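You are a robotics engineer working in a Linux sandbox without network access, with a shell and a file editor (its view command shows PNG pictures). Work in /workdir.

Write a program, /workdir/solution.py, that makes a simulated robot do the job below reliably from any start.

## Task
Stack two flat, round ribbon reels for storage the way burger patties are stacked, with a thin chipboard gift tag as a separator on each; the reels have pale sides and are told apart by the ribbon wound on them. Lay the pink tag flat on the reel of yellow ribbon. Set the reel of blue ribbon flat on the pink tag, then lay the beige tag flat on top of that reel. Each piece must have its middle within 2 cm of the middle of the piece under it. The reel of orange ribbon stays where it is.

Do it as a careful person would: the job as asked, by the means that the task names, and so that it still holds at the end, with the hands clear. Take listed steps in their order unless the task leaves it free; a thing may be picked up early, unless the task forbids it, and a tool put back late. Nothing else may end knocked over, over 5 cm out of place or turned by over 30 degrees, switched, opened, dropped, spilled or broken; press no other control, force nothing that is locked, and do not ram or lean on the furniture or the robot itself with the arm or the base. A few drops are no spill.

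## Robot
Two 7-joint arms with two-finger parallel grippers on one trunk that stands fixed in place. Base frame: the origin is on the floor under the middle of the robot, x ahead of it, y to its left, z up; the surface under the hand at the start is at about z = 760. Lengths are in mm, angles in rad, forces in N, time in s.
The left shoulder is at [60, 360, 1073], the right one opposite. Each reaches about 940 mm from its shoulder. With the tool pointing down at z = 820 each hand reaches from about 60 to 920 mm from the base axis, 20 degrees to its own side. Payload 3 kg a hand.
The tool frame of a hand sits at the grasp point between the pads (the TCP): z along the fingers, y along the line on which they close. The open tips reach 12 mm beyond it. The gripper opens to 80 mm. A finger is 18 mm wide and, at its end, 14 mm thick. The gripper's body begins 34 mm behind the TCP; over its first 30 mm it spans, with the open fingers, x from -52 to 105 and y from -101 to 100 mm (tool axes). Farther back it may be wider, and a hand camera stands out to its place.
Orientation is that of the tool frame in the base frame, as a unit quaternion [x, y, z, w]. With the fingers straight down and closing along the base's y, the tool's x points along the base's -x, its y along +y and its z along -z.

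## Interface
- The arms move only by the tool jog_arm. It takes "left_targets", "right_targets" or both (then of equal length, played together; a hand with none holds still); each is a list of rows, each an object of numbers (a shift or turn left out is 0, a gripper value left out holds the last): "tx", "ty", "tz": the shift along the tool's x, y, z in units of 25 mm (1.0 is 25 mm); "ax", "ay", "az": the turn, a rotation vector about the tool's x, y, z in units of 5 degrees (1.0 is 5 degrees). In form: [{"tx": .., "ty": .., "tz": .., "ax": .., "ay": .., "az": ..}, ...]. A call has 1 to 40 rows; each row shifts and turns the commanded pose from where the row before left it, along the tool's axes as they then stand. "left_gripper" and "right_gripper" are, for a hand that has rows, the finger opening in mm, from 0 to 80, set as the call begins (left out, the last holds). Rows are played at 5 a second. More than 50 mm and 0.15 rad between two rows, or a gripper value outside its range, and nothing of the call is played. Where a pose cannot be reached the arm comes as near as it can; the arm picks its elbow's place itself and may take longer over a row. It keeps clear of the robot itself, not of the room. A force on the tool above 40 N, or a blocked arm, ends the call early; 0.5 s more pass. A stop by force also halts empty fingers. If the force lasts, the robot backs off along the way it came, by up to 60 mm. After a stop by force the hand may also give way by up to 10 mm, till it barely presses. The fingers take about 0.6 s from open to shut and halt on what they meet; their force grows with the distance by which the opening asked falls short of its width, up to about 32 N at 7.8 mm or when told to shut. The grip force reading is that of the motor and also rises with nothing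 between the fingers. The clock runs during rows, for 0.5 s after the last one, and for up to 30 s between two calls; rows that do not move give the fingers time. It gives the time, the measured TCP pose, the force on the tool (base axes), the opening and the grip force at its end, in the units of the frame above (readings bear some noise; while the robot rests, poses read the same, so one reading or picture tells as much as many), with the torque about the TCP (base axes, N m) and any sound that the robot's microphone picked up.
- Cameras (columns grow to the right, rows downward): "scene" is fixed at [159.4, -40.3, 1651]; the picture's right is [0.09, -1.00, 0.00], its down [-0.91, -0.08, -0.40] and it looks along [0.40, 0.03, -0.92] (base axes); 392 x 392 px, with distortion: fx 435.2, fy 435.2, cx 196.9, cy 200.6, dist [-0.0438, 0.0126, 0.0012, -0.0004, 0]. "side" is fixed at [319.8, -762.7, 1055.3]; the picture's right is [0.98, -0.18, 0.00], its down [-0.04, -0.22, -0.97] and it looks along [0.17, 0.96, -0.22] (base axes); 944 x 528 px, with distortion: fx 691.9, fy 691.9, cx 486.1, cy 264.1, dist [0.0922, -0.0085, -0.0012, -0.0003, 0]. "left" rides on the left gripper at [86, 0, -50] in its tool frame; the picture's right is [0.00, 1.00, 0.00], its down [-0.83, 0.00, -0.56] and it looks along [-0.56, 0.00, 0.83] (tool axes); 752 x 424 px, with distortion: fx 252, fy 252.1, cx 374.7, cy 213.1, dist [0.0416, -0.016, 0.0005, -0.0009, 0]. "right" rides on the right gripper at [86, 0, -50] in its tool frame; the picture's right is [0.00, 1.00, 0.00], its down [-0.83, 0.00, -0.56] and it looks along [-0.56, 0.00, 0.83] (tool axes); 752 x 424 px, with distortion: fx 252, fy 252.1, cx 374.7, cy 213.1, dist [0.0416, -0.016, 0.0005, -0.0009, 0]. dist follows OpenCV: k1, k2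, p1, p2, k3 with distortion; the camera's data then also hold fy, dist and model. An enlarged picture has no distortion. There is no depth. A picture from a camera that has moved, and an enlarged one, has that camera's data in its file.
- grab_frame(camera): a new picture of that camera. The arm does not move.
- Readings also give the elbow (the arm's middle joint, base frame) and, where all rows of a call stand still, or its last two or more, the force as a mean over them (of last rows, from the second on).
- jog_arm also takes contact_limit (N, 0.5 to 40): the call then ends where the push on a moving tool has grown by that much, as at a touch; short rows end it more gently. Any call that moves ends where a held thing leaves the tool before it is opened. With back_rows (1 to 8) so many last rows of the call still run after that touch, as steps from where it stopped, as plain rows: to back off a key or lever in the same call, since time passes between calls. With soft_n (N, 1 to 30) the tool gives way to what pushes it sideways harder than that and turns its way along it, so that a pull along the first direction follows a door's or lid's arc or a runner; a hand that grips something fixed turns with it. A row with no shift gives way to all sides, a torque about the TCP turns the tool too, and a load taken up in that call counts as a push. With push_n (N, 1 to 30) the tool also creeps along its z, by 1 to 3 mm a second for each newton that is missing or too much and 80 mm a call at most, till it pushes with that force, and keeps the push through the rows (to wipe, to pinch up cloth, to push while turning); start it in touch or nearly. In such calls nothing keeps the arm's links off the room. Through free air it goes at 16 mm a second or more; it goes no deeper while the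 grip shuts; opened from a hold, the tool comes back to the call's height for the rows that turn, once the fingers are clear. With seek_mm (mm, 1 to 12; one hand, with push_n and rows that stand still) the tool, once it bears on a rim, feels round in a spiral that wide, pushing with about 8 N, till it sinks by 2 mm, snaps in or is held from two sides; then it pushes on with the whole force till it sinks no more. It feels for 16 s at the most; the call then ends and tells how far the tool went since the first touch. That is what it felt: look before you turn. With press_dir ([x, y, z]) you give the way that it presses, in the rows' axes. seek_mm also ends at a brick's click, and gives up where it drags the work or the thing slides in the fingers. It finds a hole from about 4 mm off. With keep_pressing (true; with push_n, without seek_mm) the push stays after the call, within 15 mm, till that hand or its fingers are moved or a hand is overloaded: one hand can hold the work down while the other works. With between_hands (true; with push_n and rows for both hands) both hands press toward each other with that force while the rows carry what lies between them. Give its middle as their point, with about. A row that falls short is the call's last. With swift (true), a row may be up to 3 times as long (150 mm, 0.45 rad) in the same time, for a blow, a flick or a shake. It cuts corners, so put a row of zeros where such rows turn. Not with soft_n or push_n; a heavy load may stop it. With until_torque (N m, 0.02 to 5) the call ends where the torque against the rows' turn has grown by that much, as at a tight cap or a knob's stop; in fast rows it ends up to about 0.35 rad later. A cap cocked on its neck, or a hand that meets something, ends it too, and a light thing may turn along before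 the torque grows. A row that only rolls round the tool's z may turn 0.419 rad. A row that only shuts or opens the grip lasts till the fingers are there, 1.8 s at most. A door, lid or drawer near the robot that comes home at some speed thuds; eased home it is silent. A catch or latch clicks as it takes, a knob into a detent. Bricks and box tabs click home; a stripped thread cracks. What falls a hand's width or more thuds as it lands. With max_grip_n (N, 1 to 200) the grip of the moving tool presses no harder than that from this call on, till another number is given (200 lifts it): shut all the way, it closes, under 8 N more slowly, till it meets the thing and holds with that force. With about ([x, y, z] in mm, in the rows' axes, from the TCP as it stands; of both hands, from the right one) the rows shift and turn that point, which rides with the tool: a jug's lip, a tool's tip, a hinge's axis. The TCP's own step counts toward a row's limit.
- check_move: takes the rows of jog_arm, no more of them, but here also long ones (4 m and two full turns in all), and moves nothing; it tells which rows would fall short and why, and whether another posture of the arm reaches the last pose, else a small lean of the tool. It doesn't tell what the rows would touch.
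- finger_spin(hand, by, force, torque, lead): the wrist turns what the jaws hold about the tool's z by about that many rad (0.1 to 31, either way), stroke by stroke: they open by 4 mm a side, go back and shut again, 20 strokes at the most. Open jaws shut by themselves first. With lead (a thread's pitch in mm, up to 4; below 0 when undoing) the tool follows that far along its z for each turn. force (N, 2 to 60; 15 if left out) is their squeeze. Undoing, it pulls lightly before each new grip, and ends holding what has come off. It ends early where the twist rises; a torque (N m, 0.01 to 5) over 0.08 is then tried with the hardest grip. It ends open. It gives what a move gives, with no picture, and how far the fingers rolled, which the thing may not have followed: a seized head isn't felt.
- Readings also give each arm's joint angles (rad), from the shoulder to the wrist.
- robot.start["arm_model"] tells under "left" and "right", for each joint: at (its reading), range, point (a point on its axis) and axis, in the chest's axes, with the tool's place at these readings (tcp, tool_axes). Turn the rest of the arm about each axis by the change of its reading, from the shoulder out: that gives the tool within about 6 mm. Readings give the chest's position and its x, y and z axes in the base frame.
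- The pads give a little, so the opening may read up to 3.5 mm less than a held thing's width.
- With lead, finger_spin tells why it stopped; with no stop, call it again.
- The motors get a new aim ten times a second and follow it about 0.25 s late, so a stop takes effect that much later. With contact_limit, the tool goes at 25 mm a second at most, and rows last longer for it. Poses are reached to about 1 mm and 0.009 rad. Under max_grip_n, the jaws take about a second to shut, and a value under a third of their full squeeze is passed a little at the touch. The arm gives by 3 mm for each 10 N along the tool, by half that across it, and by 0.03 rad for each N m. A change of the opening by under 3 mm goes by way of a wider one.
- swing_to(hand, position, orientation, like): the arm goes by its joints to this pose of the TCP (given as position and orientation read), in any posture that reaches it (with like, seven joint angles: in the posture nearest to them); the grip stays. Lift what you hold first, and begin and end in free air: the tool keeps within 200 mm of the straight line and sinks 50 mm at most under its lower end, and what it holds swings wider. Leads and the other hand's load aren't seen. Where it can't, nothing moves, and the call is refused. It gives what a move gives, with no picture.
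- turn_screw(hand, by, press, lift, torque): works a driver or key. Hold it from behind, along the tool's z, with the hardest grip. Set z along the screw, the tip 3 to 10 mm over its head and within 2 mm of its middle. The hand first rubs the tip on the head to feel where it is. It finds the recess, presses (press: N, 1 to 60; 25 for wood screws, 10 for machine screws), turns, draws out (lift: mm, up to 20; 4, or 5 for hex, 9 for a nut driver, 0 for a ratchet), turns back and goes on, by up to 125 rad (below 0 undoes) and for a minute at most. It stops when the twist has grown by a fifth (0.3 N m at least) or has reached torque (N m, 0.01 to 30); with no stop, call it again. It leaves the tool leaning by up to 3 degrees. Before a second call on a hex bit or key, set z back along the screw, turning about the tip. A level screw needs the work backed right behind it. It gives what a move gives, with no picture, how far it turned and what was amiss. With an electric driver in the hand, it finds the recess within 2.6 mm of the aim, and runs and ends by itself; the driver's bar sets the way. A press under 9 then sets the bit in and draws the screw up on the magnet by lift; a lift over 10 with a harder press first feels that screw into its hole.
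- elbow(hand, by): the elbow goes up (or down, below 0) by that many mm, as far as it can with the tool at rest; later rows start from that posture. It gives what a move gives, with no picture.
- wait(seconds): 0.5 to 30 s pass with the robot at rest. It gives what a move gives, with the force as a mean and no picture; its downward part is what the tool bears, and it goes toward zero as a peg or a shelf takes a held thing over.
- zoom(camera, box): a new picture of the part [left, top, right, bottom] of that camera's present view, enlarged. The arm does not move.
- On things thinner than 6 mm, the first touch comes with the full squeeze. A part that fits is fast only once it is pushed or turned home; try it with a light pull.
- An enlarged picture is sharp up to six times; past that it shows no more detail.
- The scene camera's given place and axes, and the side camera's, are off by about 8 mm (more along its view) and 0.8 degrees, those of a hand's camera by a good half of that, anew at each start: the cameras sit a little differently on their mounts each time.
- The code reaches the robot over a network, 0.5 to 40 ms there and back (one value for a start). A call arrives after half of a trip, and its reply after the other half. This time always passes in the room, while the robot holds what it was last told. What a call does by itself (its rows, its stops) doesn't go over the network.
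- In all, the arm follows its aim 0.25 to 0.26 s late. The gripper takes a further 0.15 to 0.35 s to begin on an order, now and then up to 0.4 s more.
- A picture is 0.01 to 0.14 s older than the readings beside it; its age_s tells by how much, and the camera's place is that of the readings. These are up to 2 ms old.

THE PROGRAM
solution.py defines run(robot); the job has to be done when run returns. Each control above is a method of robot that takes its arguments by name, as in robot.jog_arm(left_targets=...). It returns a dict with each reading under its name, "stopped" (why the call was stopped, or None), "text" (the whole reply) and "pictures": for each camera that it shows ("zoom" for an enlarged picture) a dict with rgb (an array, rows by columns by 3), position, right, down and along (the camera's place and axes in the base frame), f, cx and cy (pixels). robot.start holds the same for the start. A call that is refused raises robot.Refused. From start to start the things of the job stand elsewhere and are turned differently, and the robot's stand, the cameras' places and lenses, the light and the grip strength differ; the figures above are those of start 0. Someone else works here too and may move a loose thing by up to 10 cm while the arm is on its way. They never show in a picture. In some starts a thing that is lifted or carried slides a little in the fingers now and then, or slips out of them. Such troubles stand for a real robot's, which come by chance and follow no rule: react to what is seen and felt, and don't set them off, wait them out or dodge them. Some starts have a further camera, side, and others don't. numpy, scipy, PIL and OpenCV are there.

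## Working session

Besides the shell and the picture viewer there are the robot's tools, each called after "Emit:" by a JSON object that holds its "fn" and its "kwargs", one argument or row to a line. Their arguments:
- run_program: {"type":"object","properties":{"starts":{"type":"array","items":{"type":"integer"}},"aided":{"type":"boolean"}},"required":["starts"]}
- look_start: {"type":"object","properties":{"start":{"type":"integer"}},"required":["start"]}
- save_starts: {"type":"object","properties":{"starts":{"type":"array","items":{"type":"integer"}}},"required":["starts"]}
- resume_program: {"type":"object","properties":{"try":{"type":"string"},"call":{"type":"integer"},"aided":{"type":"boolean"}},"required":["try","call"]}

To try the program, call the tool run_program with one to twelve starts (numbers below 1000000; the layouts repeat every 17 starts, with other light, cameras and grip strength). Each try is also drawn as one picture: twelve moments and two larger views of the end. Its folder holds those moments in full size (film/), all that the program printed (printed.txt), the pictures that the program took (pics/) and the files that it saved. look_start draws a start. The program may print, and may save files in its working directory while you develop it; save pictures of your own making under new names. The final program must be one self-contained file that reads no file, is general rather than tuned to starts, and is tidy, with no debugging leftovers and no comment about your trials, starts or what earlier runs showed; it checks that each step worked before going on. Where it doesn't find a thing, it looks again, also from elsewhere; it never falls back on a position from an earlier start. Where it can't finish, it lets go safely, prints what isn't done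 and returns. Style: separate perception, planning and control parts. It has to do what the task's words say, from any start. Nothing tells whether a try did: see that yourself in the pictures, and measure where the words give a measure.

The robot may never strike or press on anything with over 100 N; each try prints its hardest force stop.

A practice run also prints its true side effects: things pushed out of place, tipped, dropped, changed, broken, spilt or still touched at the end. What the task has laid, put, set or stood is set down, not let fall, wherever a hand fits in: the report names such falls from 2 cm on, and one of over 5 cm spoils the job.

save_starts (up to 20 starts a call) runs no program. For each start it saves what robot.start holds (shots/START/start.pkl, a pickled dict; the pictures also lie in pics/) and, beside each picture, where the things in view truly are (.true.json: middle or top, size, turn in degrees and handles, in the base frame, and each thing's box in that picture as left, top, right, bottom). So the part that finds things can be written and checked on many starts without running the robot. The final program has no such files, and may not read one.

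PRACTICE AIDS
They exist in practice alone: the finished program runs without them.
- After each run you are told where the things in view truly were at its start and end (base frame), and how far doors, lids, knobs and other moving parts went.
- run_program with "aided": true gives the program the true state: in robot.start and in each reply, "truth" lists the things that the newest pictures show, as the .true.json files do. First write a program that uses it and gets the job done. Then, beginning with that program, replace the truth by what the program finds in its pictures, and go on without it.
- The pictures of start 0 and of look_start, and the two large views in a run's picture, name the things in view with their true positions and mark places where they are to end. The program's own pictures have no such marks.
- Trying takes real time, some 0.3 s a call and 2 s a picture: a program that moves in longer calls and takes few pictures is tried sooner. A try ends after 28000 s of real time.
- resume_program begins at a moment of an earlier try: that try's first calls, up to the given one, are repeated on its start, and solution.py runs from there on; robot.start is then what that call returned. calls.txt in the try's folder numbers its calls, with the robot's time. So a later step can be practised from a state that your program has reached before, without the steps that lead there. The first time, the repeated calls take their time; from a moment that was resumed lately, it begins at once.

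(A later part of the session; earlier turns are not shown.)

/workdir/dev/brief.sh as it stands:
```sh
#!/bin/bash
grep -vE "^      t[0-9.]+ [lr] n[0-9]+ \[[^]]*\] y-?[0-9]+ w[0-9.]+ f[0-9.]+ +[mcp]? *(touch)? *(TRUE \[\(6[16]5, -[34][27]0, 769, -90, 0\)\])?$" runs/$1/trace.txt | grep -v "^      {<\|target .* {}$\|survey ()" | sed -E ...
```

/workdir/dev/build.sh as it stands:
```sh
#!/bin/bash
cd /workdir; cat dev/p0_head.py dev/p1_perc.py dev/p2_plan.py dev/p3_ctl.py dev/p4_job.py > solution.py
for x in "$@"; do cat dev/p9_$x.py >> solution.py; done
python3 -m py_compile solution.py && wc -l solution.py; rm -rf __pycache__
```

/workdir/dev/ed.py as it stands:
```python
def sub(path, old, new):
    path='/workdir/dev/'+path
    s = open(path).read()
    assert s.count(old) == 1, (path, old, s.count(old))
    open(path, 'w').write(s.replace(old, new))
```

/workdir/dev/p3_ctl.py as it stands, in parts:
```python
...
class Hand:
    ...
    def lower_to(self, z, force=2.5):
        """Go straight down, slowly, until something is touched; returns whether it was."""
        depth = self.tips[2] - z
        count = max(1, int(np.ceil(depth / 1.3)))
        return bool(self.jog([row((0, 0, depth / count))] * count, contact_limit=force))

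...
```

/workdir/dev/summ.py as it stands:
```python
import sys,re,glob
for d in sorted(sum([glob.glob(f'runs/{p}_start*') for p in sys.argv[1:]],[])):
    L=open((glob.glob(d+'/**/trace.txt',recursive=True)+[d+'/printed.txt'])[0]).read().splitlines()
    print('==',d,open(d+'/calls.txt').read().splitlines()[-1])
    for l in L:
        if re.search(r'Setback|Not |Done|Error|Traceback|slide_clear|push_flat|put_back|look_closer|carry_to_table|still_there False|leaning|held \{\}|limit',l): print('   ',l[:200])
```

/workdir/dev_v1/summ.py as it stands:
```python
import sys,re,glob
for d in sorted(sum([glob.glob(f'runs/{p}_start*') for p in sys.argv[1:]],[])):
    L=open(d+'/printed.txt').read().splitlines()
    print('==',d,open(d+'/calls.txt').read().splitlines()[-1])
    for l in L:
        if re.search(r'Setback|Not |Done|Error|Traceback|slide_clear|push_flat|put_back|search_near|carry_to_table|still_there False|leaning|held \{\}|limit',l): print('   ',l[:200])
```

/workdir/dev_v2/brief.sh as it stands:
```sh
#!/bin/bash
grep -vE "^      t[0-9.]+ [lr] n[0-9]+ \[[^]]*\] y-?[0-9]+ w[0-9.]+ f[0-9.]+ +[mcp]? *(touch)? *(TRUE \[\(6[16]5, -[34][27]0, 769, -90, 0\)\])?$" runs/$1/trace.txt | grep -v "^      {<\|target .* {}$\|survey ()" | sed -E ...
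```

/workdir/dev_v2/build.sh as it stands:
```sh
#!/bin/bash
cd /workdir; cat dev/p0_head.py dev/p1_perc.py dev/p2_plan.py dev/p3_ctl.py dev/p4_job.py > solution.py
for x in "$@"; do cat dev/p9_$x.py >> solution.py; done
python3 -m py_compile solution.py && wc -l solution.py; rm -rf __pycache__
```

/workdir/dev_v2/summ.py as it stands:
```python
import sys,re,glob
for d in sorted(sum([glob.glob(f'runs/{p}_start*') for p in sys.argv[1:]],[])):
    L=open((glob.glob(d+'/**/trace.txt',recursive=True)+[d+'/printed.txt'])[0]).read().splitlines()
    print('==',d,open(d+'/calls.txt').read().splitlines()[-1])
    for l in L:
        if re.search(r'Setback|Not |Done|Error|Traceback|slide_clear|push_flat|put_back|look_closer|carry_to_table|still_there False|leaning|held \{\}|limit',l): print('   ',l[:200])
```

```bash
cd /workdir && python3 - <<'EOF'
import sys; sys.path.insert(0,'/workdir/dev')
from ed import sub
sub('p3_ctl.py','count = max(1, int(np.ceil(depth / 1.3)))','count = max(1, int(np.ceil(depth / 0.7)))')
EOF
dev/build.sh dbg; grep -h " c touch\| c stopped" runs/015*/trace.txt | awk '{print $3}' | sort | uniq -c | sort -k2 | tr '\n' ' '; grep -rh "passed its limit" runs/*/trace.txt runs/*/printed.txt | cut -c1-220
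```

```text
1332 solution.py
      1 n1      15 n10       2 n11       1 n12       3 n18       6 n19       3 n20       4 n24       4 n25       5 n26       3 n27      21 n28       8 n29       6 n9       t389.0 l n19 [540.1  13.  759.8] y-46 w66.0 f0.1 c stopped in row 16 (left hand): the force on the tool passed its limit at 40 N (the readings are from after the stop); the commanded pose is now the measured one 
      t183.7 l n28 [479.9 288.5 760. ] y-90 w65.5 f0.0 c stopped in row 21 (left hand): the force on the tool passed its limit at 40 N (the readings are from after the stop); the commanded pose is now the measured one 
      t196.2 l n1 [507.4 -89.2 802.3] y-13 w59.9 f0.0 m stopped in row 1 (left hand): the force on the tool passed its limit at 40 N (the readings are from after the stop); the commanded pose is now the measured one TRUE
```

Emit:
{"fn": "run_program", "kwargs": {
  "starts": [204,205,206,207,208,209,210,211,212,213,214,215],
  "aided": true
}}

```text
start 204: the program ran to its end; ended at 248 s after 114 calls; force stops 0; side effects: none; picture: runs/016_start204/film.png
truly, at the start (base frame, mm): chipboard gift tag middle [642.0, 239.0, 761.0], turned -90.0 degrees; ribbon reel middle [542.0, -15.0, 769.0], turned 50.0 degrees; ribbon reel middle [497.0, -217.0, 769.0], turned 46.0 degrees; chipboard gift tag middle [521.0, 111.0, 761.0], turned -90.0 degrees; water brush middle [812.0, -177.0, 769.0], turned -89.0 degrees; ribbon reel middle [615.0, -420.0, 769.0], turned -90.0 degrees; brush cap middle [750.0, -407.0, 768.0], turned 10.0 degrees; scrap paper middle [891.0, -342.0, 763.0]; craft mat middle [939.0, -112.0, 761.0], turned -90.0 degrees; birthday card middle [950.0, -165.0, 763.0]; lemon pencil middle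 [838.0, 114.0, 769.0], turned -119.0 degrees; yellow pencil middle [845.0, 110.0, 769.0], turned -119.0 degrees; orange pencil middle [852.0, 105.0, 769.0], turned -119.0 degrees; scarlet pencil middle [859.0, 101.0, 769.0], turned -119.0 degrees; cherry pencil middle [867.0, 97.0, 769.0], turned -119.0 degrees; magenta pencil middle [874.0, 93.0, 769.0], turned -119.0 degrees
truly, at the end (base frame, mm): chipboard gift tag middle [543.0, -14.0, 780.0], turned -20.0 degrees; ribbon reel middle [542.0, -15.0, 769.0], turned 50.0 degrees; ribbon reel middle [543.0, -15.0, 791.0], turned -2.0 degrees; chipboard gift tag middle [544.0, -15.0, 803.0], turned -14.0 degrees; ribbon reel middle [615.0, -420.0, 769.0], turned -90.0 degrees; brush cap middle [750.0, -407.0, 768.0], turned 10.0 degrees; mixing saucer middle [775.0, -540.0, 768.0], turned -90.0 degrees; sponge middle [760.0, -670.0, 776.0]
Setback: the beige tag slipped out of the fingers.
Done: yellow reel, pink tag, blue reel and beige tag are stacked.

start 205: the program ran to its end; ended at 266 s after 122 calls; force stops 0; side effects: none; picture: runs/016_start205/film.png
truly, at the start (base frame, mm): chipboard gift tag middle [603.0, 131.0, 761.0], turned -90.0 degrees; ribbon reel middle [562.0, 21.0, 769.0], turned -84.0 degrees; ribbon reel middle [559.0, -171.0, 769.0], turned 162.0 degrees; chipboard gift tag middle [668.0, 498.0, 761.0], turned -90.0 degrees; ribbon reel middle [665.0, -320.0, 769.0], turned -90.0 degrees
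truly, at the end (base frame, mm): chipboard gift tag middle [563.0, 20.0, 780.0], turned -9.0 degrees; ribbon reel middle [562.0, 21.0, 769.0], turned -84.0 degrees; ribbon reel middle [563.0, 21.0, 791.0], turned 121.0 degrees; chipboard gift tag middle [562.0, 20.0, 803.0], turned -10.0 degrees; ribbon reel middle [665.0, -320.0, 769.0], turned -90.0 degrees; sponge middle [810.0, -570.0, 776.0]
Setback: the pink tag slipped out of the fingers.
Setback: the pink tag slipped out of the fingers.
Done: yellow reel, pink tag, blue reel and beige tag are stacked.

start 206: the program ran to its end; ended at 196 s after 94 calls; force stops 0; side effects: none; picture: runs/016_start206/film.png
truly, at the start (base frame, mm): chipboard gift tag middle [561.0, 323.0, 761.0], turned -90.0 degrees; ribbon reel middle [518.0, -122.0, 769.0], turned -21.0 degrees; ribbon reel middle [690.0, -188.0, 769.0], turned -108.0 degrees; chipboard gift tag middle [637.0, 227.0, 761.0], turned -90.0 degrees; ribbon reel middle [665.0, -370.0, 769.0], turned -90.0 degrees
truly, at the end (base frame, mm): chipboard gift tag middle [518.0, -122.0, 780.0], turned 0.0 degrees; ribbon reel middle [518.0, -121.0, 769.0], turned -20.0 degrees; ribbon reel middle [519.0, -122.0, 791.0], turned -98.0 degrees; chipboard gift tag middle [519.0, -121.0, 803.0], turned -10.0 degrees; ribbon reel middle [665.0, -370.0, 769.0], turned -90.0 degrees; sponge middle [810.0, -620.0, 776.0]
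Done: yellow reel, pink tag, blue reel and beige tag are stacked.

start 207: the program ran to its end; ended at 241 s after 106 calls; force stops 0; side effects: none; picture: runs/016_start207/film.png
truly, at the start (base frame, mm): chipboard gift tag middle [510.0, 203.0, 761.0], turned -90.0 degrees; ribbon reel middle [632.0, 19.0, 769.0], turned -23.0 degrees; ribbon reel middle [647.0, -128.0, 769.0], turned -154.0 degrees; chipboard gift tag middle [538.0, 346.0, 761.0], turned -90.0 degrees; ribbon reel middle [665.0, -320.0, 769.0], turned -90.0 degrees
truly, at the end (base frame, mm): chipboard gift tag middle [632.0, 18.0, 780.0], turned -150.0 degrees; ribbon reel middle [632.0, 19.0, 769.0], turned -23.0 degrees; ribbon reel middle [631.0, 17.0, 791.0], turned -165.0 degrees; chipboard gift tag middle [631.0, 17.0, 803.0], turned -170.0 degrees; ribbon reel middle [665.0, -320.0, 769.0], turned -90.0 degrees; sponge middle [810.0, -570.0, 776.0]
Setback: a finger was stopped on its way down beside the blue reel.
Done: yellow reel, pink tag, blue reel and beige tag are stacked.

start 208: the program ran to its end; ended at 163 s after 77 calls; force stops 0; side effects: none; picture: runs/016_start208/film.png
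truly, at the start (base frame, mm): chipboard gift tag middle [581.0, 38.0, 761.0], turned -90.0 degrees; ribbon reel middle [699.0, 101.0, 769.0], turned 70.0 degrees; ribbon reel middle [619.0, -170.0, 769.0], turned 4.0 degrees; chipboard gift tag middle [619.0, 184.0, 761.0], turned -90.0 degrees; ribbon reel middle [715.0, -320.0, 769.0], turned -90.0 degrees; brush cap middle [850.0, -307.0, 768.0], turned 10.0 degrees
truly, at the end (base frame, mm): chipboard gift tag middle [699.0, 99.0, 780.0], turned -90.0 degrees; ribbon reel middle [699.0, 101.0, 769.0], turned 70.0 degrees; ribbon reel middle [699.0, 99.0, 791.0], turned 0.0 degrees; chipboard gift tag middle [699.0, 98.0, 803.0], turned -150.0 degrees; ribbon reel middle [715.0, -320.0, 769.0], turned -90.0 degrees
Done: yellow reel, pink tag, blue reel and beige tag are stacked.

start 209: the program ran to its end; ended at 232 s after 104 calls; force stops 0; side effects: none; picture: runs/016_start209/film.png
truly, at the start (base frame, mm): chipboard gift tag middle [539.0, 157.0, 761.0], turned -90.0 degrees; ribbon reel middle [559.0, -109.0, 769.0], turned -6.0 degrees; ribbon reel middle [680.0, -257.0, 769.0], turned -159.0 degrees; chipboard gift tag middle [670.0, 57.0, 761.0], turned -90.0 degrees; ribbon reel middle [665.0, -370.0, 769.0], turned -90.0 degrees; brush cap middle [800.0, -357.0, 768.0], turned 10.0 degrees; pencil tin lid middle [875.0, 415.0, 763.0], turned -86.0 degrees; water brush middle [862.0, -128.0, 769.0], turned -89.0 degrees; lemon pencil middle [888.0, 164.0, 769.0], turned -119.0 degrees; mixing saucer middle [825.0, -490.0, 768.0], turned -90.0 degrees; yellow pencil middle [895.0, 159.0, 769.0], turned -119.0 degrees; orange pencil middle [902.0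, 155.0, 769.0], turned -119.0 degrees; scarlet pencil middle [909.0, 151.0, 769.0], turned -119.0 degrees; cherry pencil middle [917.0, 147.0, 769.0], turned -119.0 degrees
truly, at the end (base frame, mm): chipboard gift tag middle [561.0, -109.0, 780.0], turned 10.0 degrees; ribbon reel middle [559.0, -109.0, 769.0], turned -6.0 degrees; ribbon reel middle [562.0, -108.0, 791.0], turned -157.0 degrees; chipboard gift tag middle [563.0, -107.0, 803.0], turned -20.0 degrees; ribbon reel middle [665.0, -370.0, 769.0], turned -90.0 degrees
Setback: the blue reel slipped out of the fingers.
Done: yellow reel, pink tag, blue reel and beige tag are stacked.

start 210: the program ran to its end; ended at 320 s after 137 calls; force stops 0; side effects: none; picture: runs/016_start210/film.png
truly, at the start (base frame, mm): chipboard gift tag middle [704.0, -41.0, 761.0], turned -90.0 degrees; ribbon reel middle [609.0, -49.0, 769.0], turned -71.0 degrees; ribbon reel middle [598.0, -226.0, 769.0], turned -68.0 degrees; chipboard gift tag middle [705.0, 314.0, 761.0], turned -90.0 degrees; ribbon reel middle [665.0, -420.0, 769.0], turned -90.0 degrees; brush cap middle [800.0, -407.0, 768.0], turned 10.0 degrees; water brush middle [862.0, -178.0, 769.0], turned -89.0 degrees; mixing saucer middle [825.0, -540.0, 768.0], turned -90.0 degrees; scrap paper middle [941.0, -342.0, 763.0]; pencil tin lid middle [875.0, 365.0, 763.0], turned -86.0 degrees
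truly, at the end (base frame, mm): chipboard gift tag middle [608.0, -49.0, 780.0], turned -110.0 degrees; ribbon reel middle [609.0, -49.0, 769.0], turned -71.0 degrees; ribbon reel middle [608.0, -49.0, 791.0], turned -108.0 degrees; chipboard gift tag middle [609.0, -49.0, 803.0], turned -14.0 degrees; ribbon reel middle [665.0, -420.0, 769.0], turned -90.0 degrees
Setback: the beige tag slipped out of the fingers.
Setback: the beige tag slipped out of the fingers.
Done: yellow reel, pink tag, blue reel and beige tag are stacked.

start 211: the program ran to its end; ended at 465 s after 197 calls; force stops 0; side effects: none; picture: runs/016_start211/film.png
truly, at the start (base frame, mm): chipboard gift tag middle [612.0, 82.0, 761.0], turned -90.0 degrees; ribbon reel middle [641.0, -43.0, 769.0], turned 110.0 degrees; ribbon reel middle [530.0, -310.0, 769.0], turned 36.0 degrees; chipboard gift tag middle [672.0, 191.0, 761.0], turned -90.0 degrees; ribbon reel middle [665.0, -370.0, 769.0], turned -90.0 degrees; brush cap middle [800.0, -357.0, 768.0], turned 10.0 degrees; water brush middle [862.0, -128.0, 769.0], turned -89.0 degrees
truly, at the end (base frame, mm): chipboard gift tag middle [643.0, -44.0, 780.0], turned -179.0 degrees; ribbon reel middle [641.0, -43.0, 769.0], turned 110.0 degrees; ribbon reel middle [643.0, -44.0, 791.0], turned -37.0 degrees; chipboard gift tag middle [642.0, -44.0, 803.0], turned -179.0 degrees; ribbon reel middle [665.0, -370.0, 769.0], turned -90.0 degrees; sponge middle [810.0, -620.0, 776.0]
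Setback: the pink tag slipped out of the fingers.
Setback: the pink tag was leaning and has been pushed aside.
Setback: the blue reel slipped out of the fingers.
Setback: the blue reel slipped out of the fingers.
Setback: the blue reel slipped out of the fingers.
Done: yellow reel, pink tag, blue reel and beige tag are stacked.

start 212: the program ran to its end; ended at 224 s after 98 calls; force stops 0; side effects: none; picture: runs/016_start212/film.png
truly, at the start (base frame, mm): chipboard gift tag middle [527.0, 316.0, 761.0], turned -90.0 degrees; ribbon reel middle [537.0, -34.0, 769.0], turned 117.0 degrees; ribbon reel middle [591.0, -202.0, 769.0], turned 5.0 degrees; chipboard gift tag middle [459.0, 393.0, 761.0], turned -90.0 degrees; ribbon reel middle [615.0, -370.0, 769.0], turned -90.0 degrees; pencil tin lid middle [825.0, 415.0, 763.0], turned -86.0 degrees; water brush middle [812.0, -128.0, 769.0], turned -89.0 degrees
truly, at the end (base frame, mm): chipboard gift tag middle [535.0, -34.0, 780.0], turned 179.0 degrees; ribbon reel middle [537.0, -34.0, 769.0], turned 117.0 degrees; ribbon reel middle [535.0, -33.0, 791.0], turned -15.0 degrees; chipboard gift tag middle [535.0, -34.0, 803.0], turned -171.0 degrees; ribbon reel middle [615.0, -370.0, 769.0], turned -90.0 degrees; sponge middle [760.0, -620.0, 776.0]; mixing saucer middle [775.0, -490.0, 768.0], turned -90.0 degrees; brush cap middle [750.0, -357.0, 768.0], turned 10.0 degrees
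Done: yellow reel, pink tag, blue reel and beige tag are stacked.

start 213: the program ran to its end; ended at 253 s after 99 calls; force stops 0; side effects: none; picture: runs/016_start213/film.png
truly, at the start (base frame, mm): chipboard gift tag middle [514.0, 101.0, 761.0], turned -90.0 degrees; ribbon reel middle [603.0, -86.0, 769.0], turned -29.0 degrees; ribbon reel middle [526.0, -330.0, 769.0], turned -130.0 degrees; chipboard gift tag middle [622.0, 408.0, 761.0], turned -90.0 degrees; ribbon reel middle [665.0, -370.0, 769.0], turned -90.0 degrees; pencil tin lid middle [875.0, 415.0, 763.0], turned -86.0 degrees; brush cap middle [800.0, -357.0, 768.0], turned 10.0 degrees; water brush middle [862.0, -128.0, 769.0], turned -89.0 degrees; lemon pencil middle [888.0, 164.0, 769.0], turned -119.0 degrees; yellow pencil middle [895.0, 159.0, 769.0], turned -119.0 degrees; orange pencil middle [902.0, 155.0, 769.0], turned -119.0 degrees
truly, at the end (base frame, mm): chipboard gift tag middle [604.0, -86.0, 780.0], turned -120.0 degrees; ribbon reel middle [603.0, -86.0, 769.0], turned -29.0 degrees; ribbon reel middle [602.0, -89.0, 791.0], turned -170.0 degrees; chipboard gift tag middle [603.0, -88.0, 803.0], turned -10.0 degrees; ribbon reel middle [665.0, -370.0, 769.0], turned -90.0 degrees; sponge middle [810.0, -620.0, 776.0]
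Done: yellow reel, pink tag, blue reel and beige tag are stacked.

start 214: the program ran to its end; ended at 190 s after 86 calls; force stops 0; side effects: none; picture: runs/016_start214/film.png
truly, at the start (base frame, mm): chipboard gift tag middle [511.0, -9.0, 761.0], turned -90.0 degrees; ribbon reel middle [549.0, -178.0, 769.0], turned -90.0 degrees; ribbon reel middle [657.0, -210.0, 769.0], turned 131.0 degrees; chipboard gift tag middle [632.0, 197.0, 761.0], turned -90.0 degrees; ribbon reel middle [665.0, -370.0, 769.0], turned -90.0 degrees; lemon pencil middle [888.0, 164.0, 769.0], turned -119.0 degrees; yellow pencil middle [895.0, 159.0, 769.0], turned -119.0 degrees; brush cap middle [800.0, -357.0, 768.0], turned 10.0 degrees; orange pencil middle [902.0, 155.0, 769.0], turned -119.0 degrees; scarlet pencil middle [909.0, 151.0, 769.0], turned -119.0 degrees; cherry pencil middle [917.0, 147.0, 769.0], turned -119.0 degrees; magenta pencil middle [924.0, 143.0, 769.0], turned -119.0 degrees; pencil tin lid middle [875.0, 415.0, 763.0], turned -86.0 degrees; crimson pencil middle [931.0, 140.0, 769.0], turned -119.0 degrees
truly, at the end (base frame, mm): chipboard gift tag middle [549.0, -179.0, 780.0], turned -140.0 degrees; ribbon reel middle [549.0, -178.0, 769.0], turned -90.0 degrees; ribbon reel middle [548.0, -179.0, 791.0], turned 161.0 degrees; chipboard gift tag middle [548.0, -180.0, 803.0], turned -10.0 degrees; ribbon reel middle [665.0, -370.0, 769.0], turned -90.0 degrees; sponge middle [810.0, -620.0, 776.0]
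Done: yellow reel, pink tag, blue reel and beige tag are stacked.

start 215: the program ran to its end; ended at 213 s after 91 calls; force stops 0; side effects: none; picture: runs/016_start215/film.png
truly, at the start (base frame, mm): chipboard gift tag middle [513.0, 245.0, 761.0], turned -90.0 degrees; ribbon reel middle [559.0, -43.0, 769.0], turned -152.0 degrees; ribbon reel middle [608.0, -232.0, 769.0], turned 143.0 degrees; chipboard gift tag middle [517.0, 337.0, 761.0], turned -90.0 degrees; pencil tin lid middle [825.0, 365.0, 763.0], turned -86.0 degrees; ribbon reel middle [615.0, -420.0, 769.0], turned -90.0 degrees; water brush middle [812.0, -178.0, 769.0], turned -89.0 degrees; blank white card middle [790.0, 665.0, 760.0]; brush cap middle [750.0, -407.0, 768.0], turned 10.0 degrees
truly, at the end (base frame, mm): chipboard gift tag middle [557.0, -44.0, 780.0], turned 180.0 degrees; ribbon reel middle [559.0, -43.0, 769.0], turned -152.0 degrees; ribbon reel middle [557.0, -44.0, 791.0], turned 122.0 degrees; chipboard gift tag middle [556.0, -44.0, 803.0], turned 179.0 degrees; ribbon reel middle [615.0, -420.0, 769.0], turned -90.0 degrees; brush cap middle [750.0, -407.0, 768.0], turned 10.0 degrees; mixing saucer middle [775.0, -540.0, 768.0], turned -90.0 degrees; sponge middle [760.0, -670.0, 776.0]
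Done: yellow reel, pink tag, blue reel and beige tag are stacked.
```

```bash
cd /workdir; python3 dev/summ.py 016 | grep -v "Done\|look_closer" | cut -c1-150; echo; grep -B8 -A14 "finger was stopped" runs/016_start207/trace.txt | sed -E 's/ +/ /g' | cut -c1-200; echo; dev/brief.sh 016_start213 | head -60
```

```text
== runs/016_start204 114 247.7 s swing_to
    Setback: the beige tag slipped out of the fingers.
       still_there False <beige [517.2 112.8 766.8] y270 t0.3 q0.37>
== runs/016_start205 122 265.7 s swing_to
    Setback: the pink tag slipped out of the fingers.
    Setback: the pink tag slipped out of the fingers.
       held {}
== runs/016_start206 94 195.5 s swing_to
       still_there False <pink [561.6 324.3 764.6] y270 t0.9 q0.41>
== runs/016_start207 106 240.8 s jog_arm
    Setback: a finger was stopped on its way down beside the blue reel.
== runs/016_start208 77 162.7 s jog_arm
== runs/016_start209 104 231.5 s swing_to
    Setback: the blue reel slipped out of the fingers.
== runs/016_start210 137 320.3 s swing_to
    Setback: the beige tag slipped out of the fingers.
    Setback: the beige tag slipped out of the fingers.
== runs/016_start211 197 464.7 s jog_arm
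    Setback: the pink tag slipped out of the fingers.
    >> push_flat (left,<pink [632.8 -37.3 772.8] y181 t9.5 q0.90>)
    Setback: the pink tag was leaning and has been pushed aside.
    Setback: the blue reel slipped out of the fingers.
    Setback: the blue reel slipped out of the fingers.
    Setback: the blue reel slipped out of the fingers.
       still_there False <beige [676.1 190.6 763.7] y270 t0.2 q0.36>
== runs/016_start212 98 223.6 s jog_arm
    >> slide_clear (left,<beige [457.8 393.7 762.3] y270 t0.2 q0.97>)
    >> slide_clear (left,<beige [473.9 393.5 762. ] y269 t0.6 q0.96>)
== runs/016_start213 99 252.8 s swing_to
== runs/016_start214 86 190.1 s swing_to
== runs/016_start215 91 212.9 s jog_arm
    >> slide_clear (left,<beige [476.5 399.7 762.4] y269 t0.4 q1.00>)

 calibrate (right,<blue [ 646.9 -131.8 782.6] y0 t0.1 q1.00>) -> None
 camera_error [-1.2 4.5 2.6]
 t100.0 r n27 [ 646.1 -127.2 842.6] y28 w80.2 f0.1 
 inspect (right,blue,0.49) -> <blue [ 646. -127.3 780. ] y0 t0.1 q1.00>
 t102.0 r n3 [ 645.8 -128.2 784.2] y28 w80.2 f0.1 
 t103.1 r n3 [ 646.5 -126.9 786.9] y28 w80.2 f0.1 
 still_there True <blue [ 646.3 -127.1 780.6] y0 t0.2 q0.92>
 t106.9 r n34 [ 646.1 -126.2 779.7] y28 w80.2 f0.0 c touch 
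Setback: a finger was stopped on its way down beside the blue reel.
 t108.0 r n3 [ 646.4 -127.8 835.1] y28 w80.2 f0.0 
 t110.5 r n10 [ 470.7 -247.8 988.7] y0 w80.2 f0.0 
 t113.3 l n11 [470.9 251.3 990.9] y-0 w79.8 f0.1 
>> look_closer (pink)
 t128.1 r n11 [ 429.6 -541.5 990.8] y0 w80.2 f0.0 
 t132.7 l n17 [633.7 18.9 840.1] y-75 w66.1 f0.1 
 inspect (left,pink,-1.32) -> <pink [633.1 18.9 782.4] y210 t0.7 q0.97>
 t135.0 l n4 [610.5 95.1 841.3] y-75 w66.1 f0.1 
 layers (<yellow [633.1 19.9 780. ] y0 t0.0 q0.96>)
 survey () -> None
 {<orange [ 662.1 -318.5 778.8] y-0 t0.1 q0.96>,<yellow [633.1 19.9 780. ] y0 t0.0 q0.96>,<blue [ 642.9 -127.1 780.1] y0 t0.0 q0.98>,<pink [633.1 18.9 782.4] y210 t0.7 q0.97>,<beige [537.7 347.1 760.1
>> carry_onto (right,blue,pink)
 t139.2 l n18 [433.2 542.3 992.4] y-0 w80.1 f0.0 TRUE [(665, -320, 769, -90, 0)]
 t143.3 r n18 [ 643.7 -128. 840.6] y-2 w80.2 f0.0 

 t1.2 r n3 [ 469.1 -248.5 989.1] y0 w79.9 f0.1 TRUE [(603, -86, 769, -29, 0), (526, -330, 769, -130, 0), (665, -370, 769, -90, 0), (514, 101, 761, -90, 0), (622, 408, 761
>> carry_onto (right,pink,yellow)
 inspect (right,pink,1.57) -> <pink [514.8 103.3 762.8] y271 t0.6 q0.88>
 inspect (right,pink,2.67) -> <pink [519.2 103.9 775.5] y268 t6.1 q0.85>
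 inspect (right,pink,3.77) -> <pink [511.8 102.1 765.1] y270 t4.2 q0.83>
 calibrate (right,<pink [514.8 103.3 762.8] y271 t0.6 q0.88>) -> None
 camera_error [0. 0. 0.]
 inspect (right,pink,1.57) -> <pink [514.8 103.2 762.4] y271 t0.1 q1.00>
 inspect (right,pink,2.67) -> <pink [519.7 104.2 776.3] y269 t6.3 q0.84>
 inspect (right,pink,3.77) -> <pink [517.9 112.4 777.4] y270 t5.6 q0.84>
 calibrate (right,<pink [514.8 103.2 762.4] y271 t0.1 q1.00>) -> None
 camera_error [0. 0. 0.]
 inspect (right,pink,1.58) -> <pink [514.6 103.3 762.6] y271 t0.4 q1.00>
 inspect (right,pink,2.67) -> <pink [512.7 103.5 764. ] y272 t3.6 q0.83>
 inspect (right,pink,3.77) -> <pink [512.1 102.6 765.4] y270 t3.5 q0.83>
 calibrate (right,<pink [514.6 103.3 762.6] y271 t0.4 q1.00>) -> None
 camera_error [1.1 1. 1.8]
 inspect (right,pink,1.57) -> <pink [513.8 101.9 760.8] y271 t0.5 q1.00>
 still_there True <pink [513.8 102.1 761.1] y271 t0.5 q0.96>
 t112.3 r n1 [514.4 101.4 759.8] y90 w55.3 f12.1 m TRUE [(515, 101, 761, -90, 0)]
 t114.6 r n5 [514.9 101.9 787.1] y90 w55.3 f11.8 TRUE [(515, 101, 788, -90, 0)]
 t117.4 r n8 [544.4 -12. 785.4] y60 w55.3 f11.6 TRUE [(665, -370, 769, -90, 0), (544, -12, 786, -120, 0)]
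 target 761.2516849975045 {<yellow [604. -85. 778.5] y-0 t0.1 q0.90>}
 peek (right,<yellow [600.1 -85.2 781.3] y0 t0.1 q1.00>,779.80) -> (<yellow [604. -85. 778.5] y-0 t0.1 q0.90>,view)
 held {<pink [544.2 -12.1 786.6] y240 t0.7 q0.91>}
>> set_down (right,[604.2 -84.9],779.80,0.00)
 t121.5 r n6 [605.1 -85.8 786.4] y60 w55.3 f11.9 TRUE [(605, -86, 787, -120, 0)]
 t124.2 r n19 [605.6 -85.6 780. ] y60 w55.3 f11.9 c touch TRUE [(605, -86, 781, -120, 0)]
 t125.5 r n1 [604.3 -85.8 780.9] y60 w55.3 f11.9 TRUE [(604, -86, 782, -120, 0)]
 t126.6 r n1 [604.3 -85.9 780.9] y60 w66.1 f0.0 m TRUE [(604, -86, 781, -120, 0)]
>> check_layer (right,pink)
 inspect (right,pink,1.05) -> <pink [603.8 -86. 780.8] y240 t0.2 q0.98>
 layers (<yellow [601.8 -86. 779.8] y0 t0.0 q0.97>)
>> carry_onto (right,blue,pink)
 inspect (right,blue,0.29) -> <blue [ 525.6 -329.3 778.1] y-0 t0.8 q1.00>
 inspect (right,blue,1.40) -> <blue [ 525.6 -328.9 778. ] y0 t0.8 q1.00>
 inspect (right,blue,2.50) -> <blue [ 524.7 -328.4 777.7] y-0 t1.9 q0.98>
 calibrate (right,<blue [ 525.6 -329.3 778.1] y-0 t0.8 q1.00>) -> None
 camera_error [ 1.6 1.4 -0.1]
 inspect (right,blue,0.29) -> <blue [ 525.1 -329.2 780.3] y-0 t0.8 q1.00>
 still_there True <blue [ 525.1 -329.8 781. ] y0 t0.5 q1.00>
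 t160.3 r n1 [ 524.9 -329.5 763.5] y17 w73.6 f19.2 m TRUE [(526, -329, 770, -130, 0)]
 t163.0 r n7 [ 524.9 -327.8 802.6] y17 w73.6 f19.3 TRUE [(526, -327, 808, -130, 0)]
 t165.6 r n10 [ 606.5 -177.8 802.9] y-23 w73.6 f19.0 TRUE [(607, -178, 809, -170, 0)]
 target 778.6335410537381 {<pink [602.5 -85.7 783.4] y240 t0.3 q0.66>}
 peek (right,<pink [603.8 -86. 780.8] y240 t0.2 q0.98>,782.00) -> (<pink [602.5 -85.7 783.4] y240 t0.3 q0.66>,view)
 held {<blue [ 606.4 -177.4 820. ] y-0 t0.6 q0.90>}
>> set_down (right,[602.6 -86.1],782.00,3.70)
 t172.5 r n5 [601.4 -86.9 803.4] y-23 w73.5 f18.8 TRUE [(602, -87, 809, -170, 0)]
 t178.4 r n34 [601.1 -88.7 785.7] y-23 w73.5 f19.5 c touch TRUE [(602, -89, 791, -170, 0), (604, -86, 780, -120, 0)]
 t179.6 r n1 [601.1 -88.7 785.7] y-23 w80.1 f0.0 m TRUE [(604, -86, 781, -120, 0), (602, -89, 792, -170, 0)]
>> check_layer (right,blue)
 inspect (right,blue,-0.40) -> <blue [601.3 -87.8 801.9] y-0 t0.3 q1.00>
 layers (<pink [603.3 -84.8 782. ] y240 t0.0 q0.87>,<yellow [602.3 -83.8 779.8] y0 t0.0 q0.94>)
>> carry_onto (left,beige,blue)
 inspect (left,beige,-1.56) -> <beige [615.5 401.9 761.7] y270 t0.2 q1.00>
 inspect (left,beige,-0.46) -> <beige [625.3 400. 762.1] y270 t0.3 q1.00>
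 inspect (left,beige,0.64) -> <beige [631.4 408. 761.9] y270 t0.1 q1.00>
 calibrate (left,<beige [615.5 401.9 761.7] y270 t0.2 q1.00>) -> None
 camera_error [ 7.1 6.5 -0.1]
```

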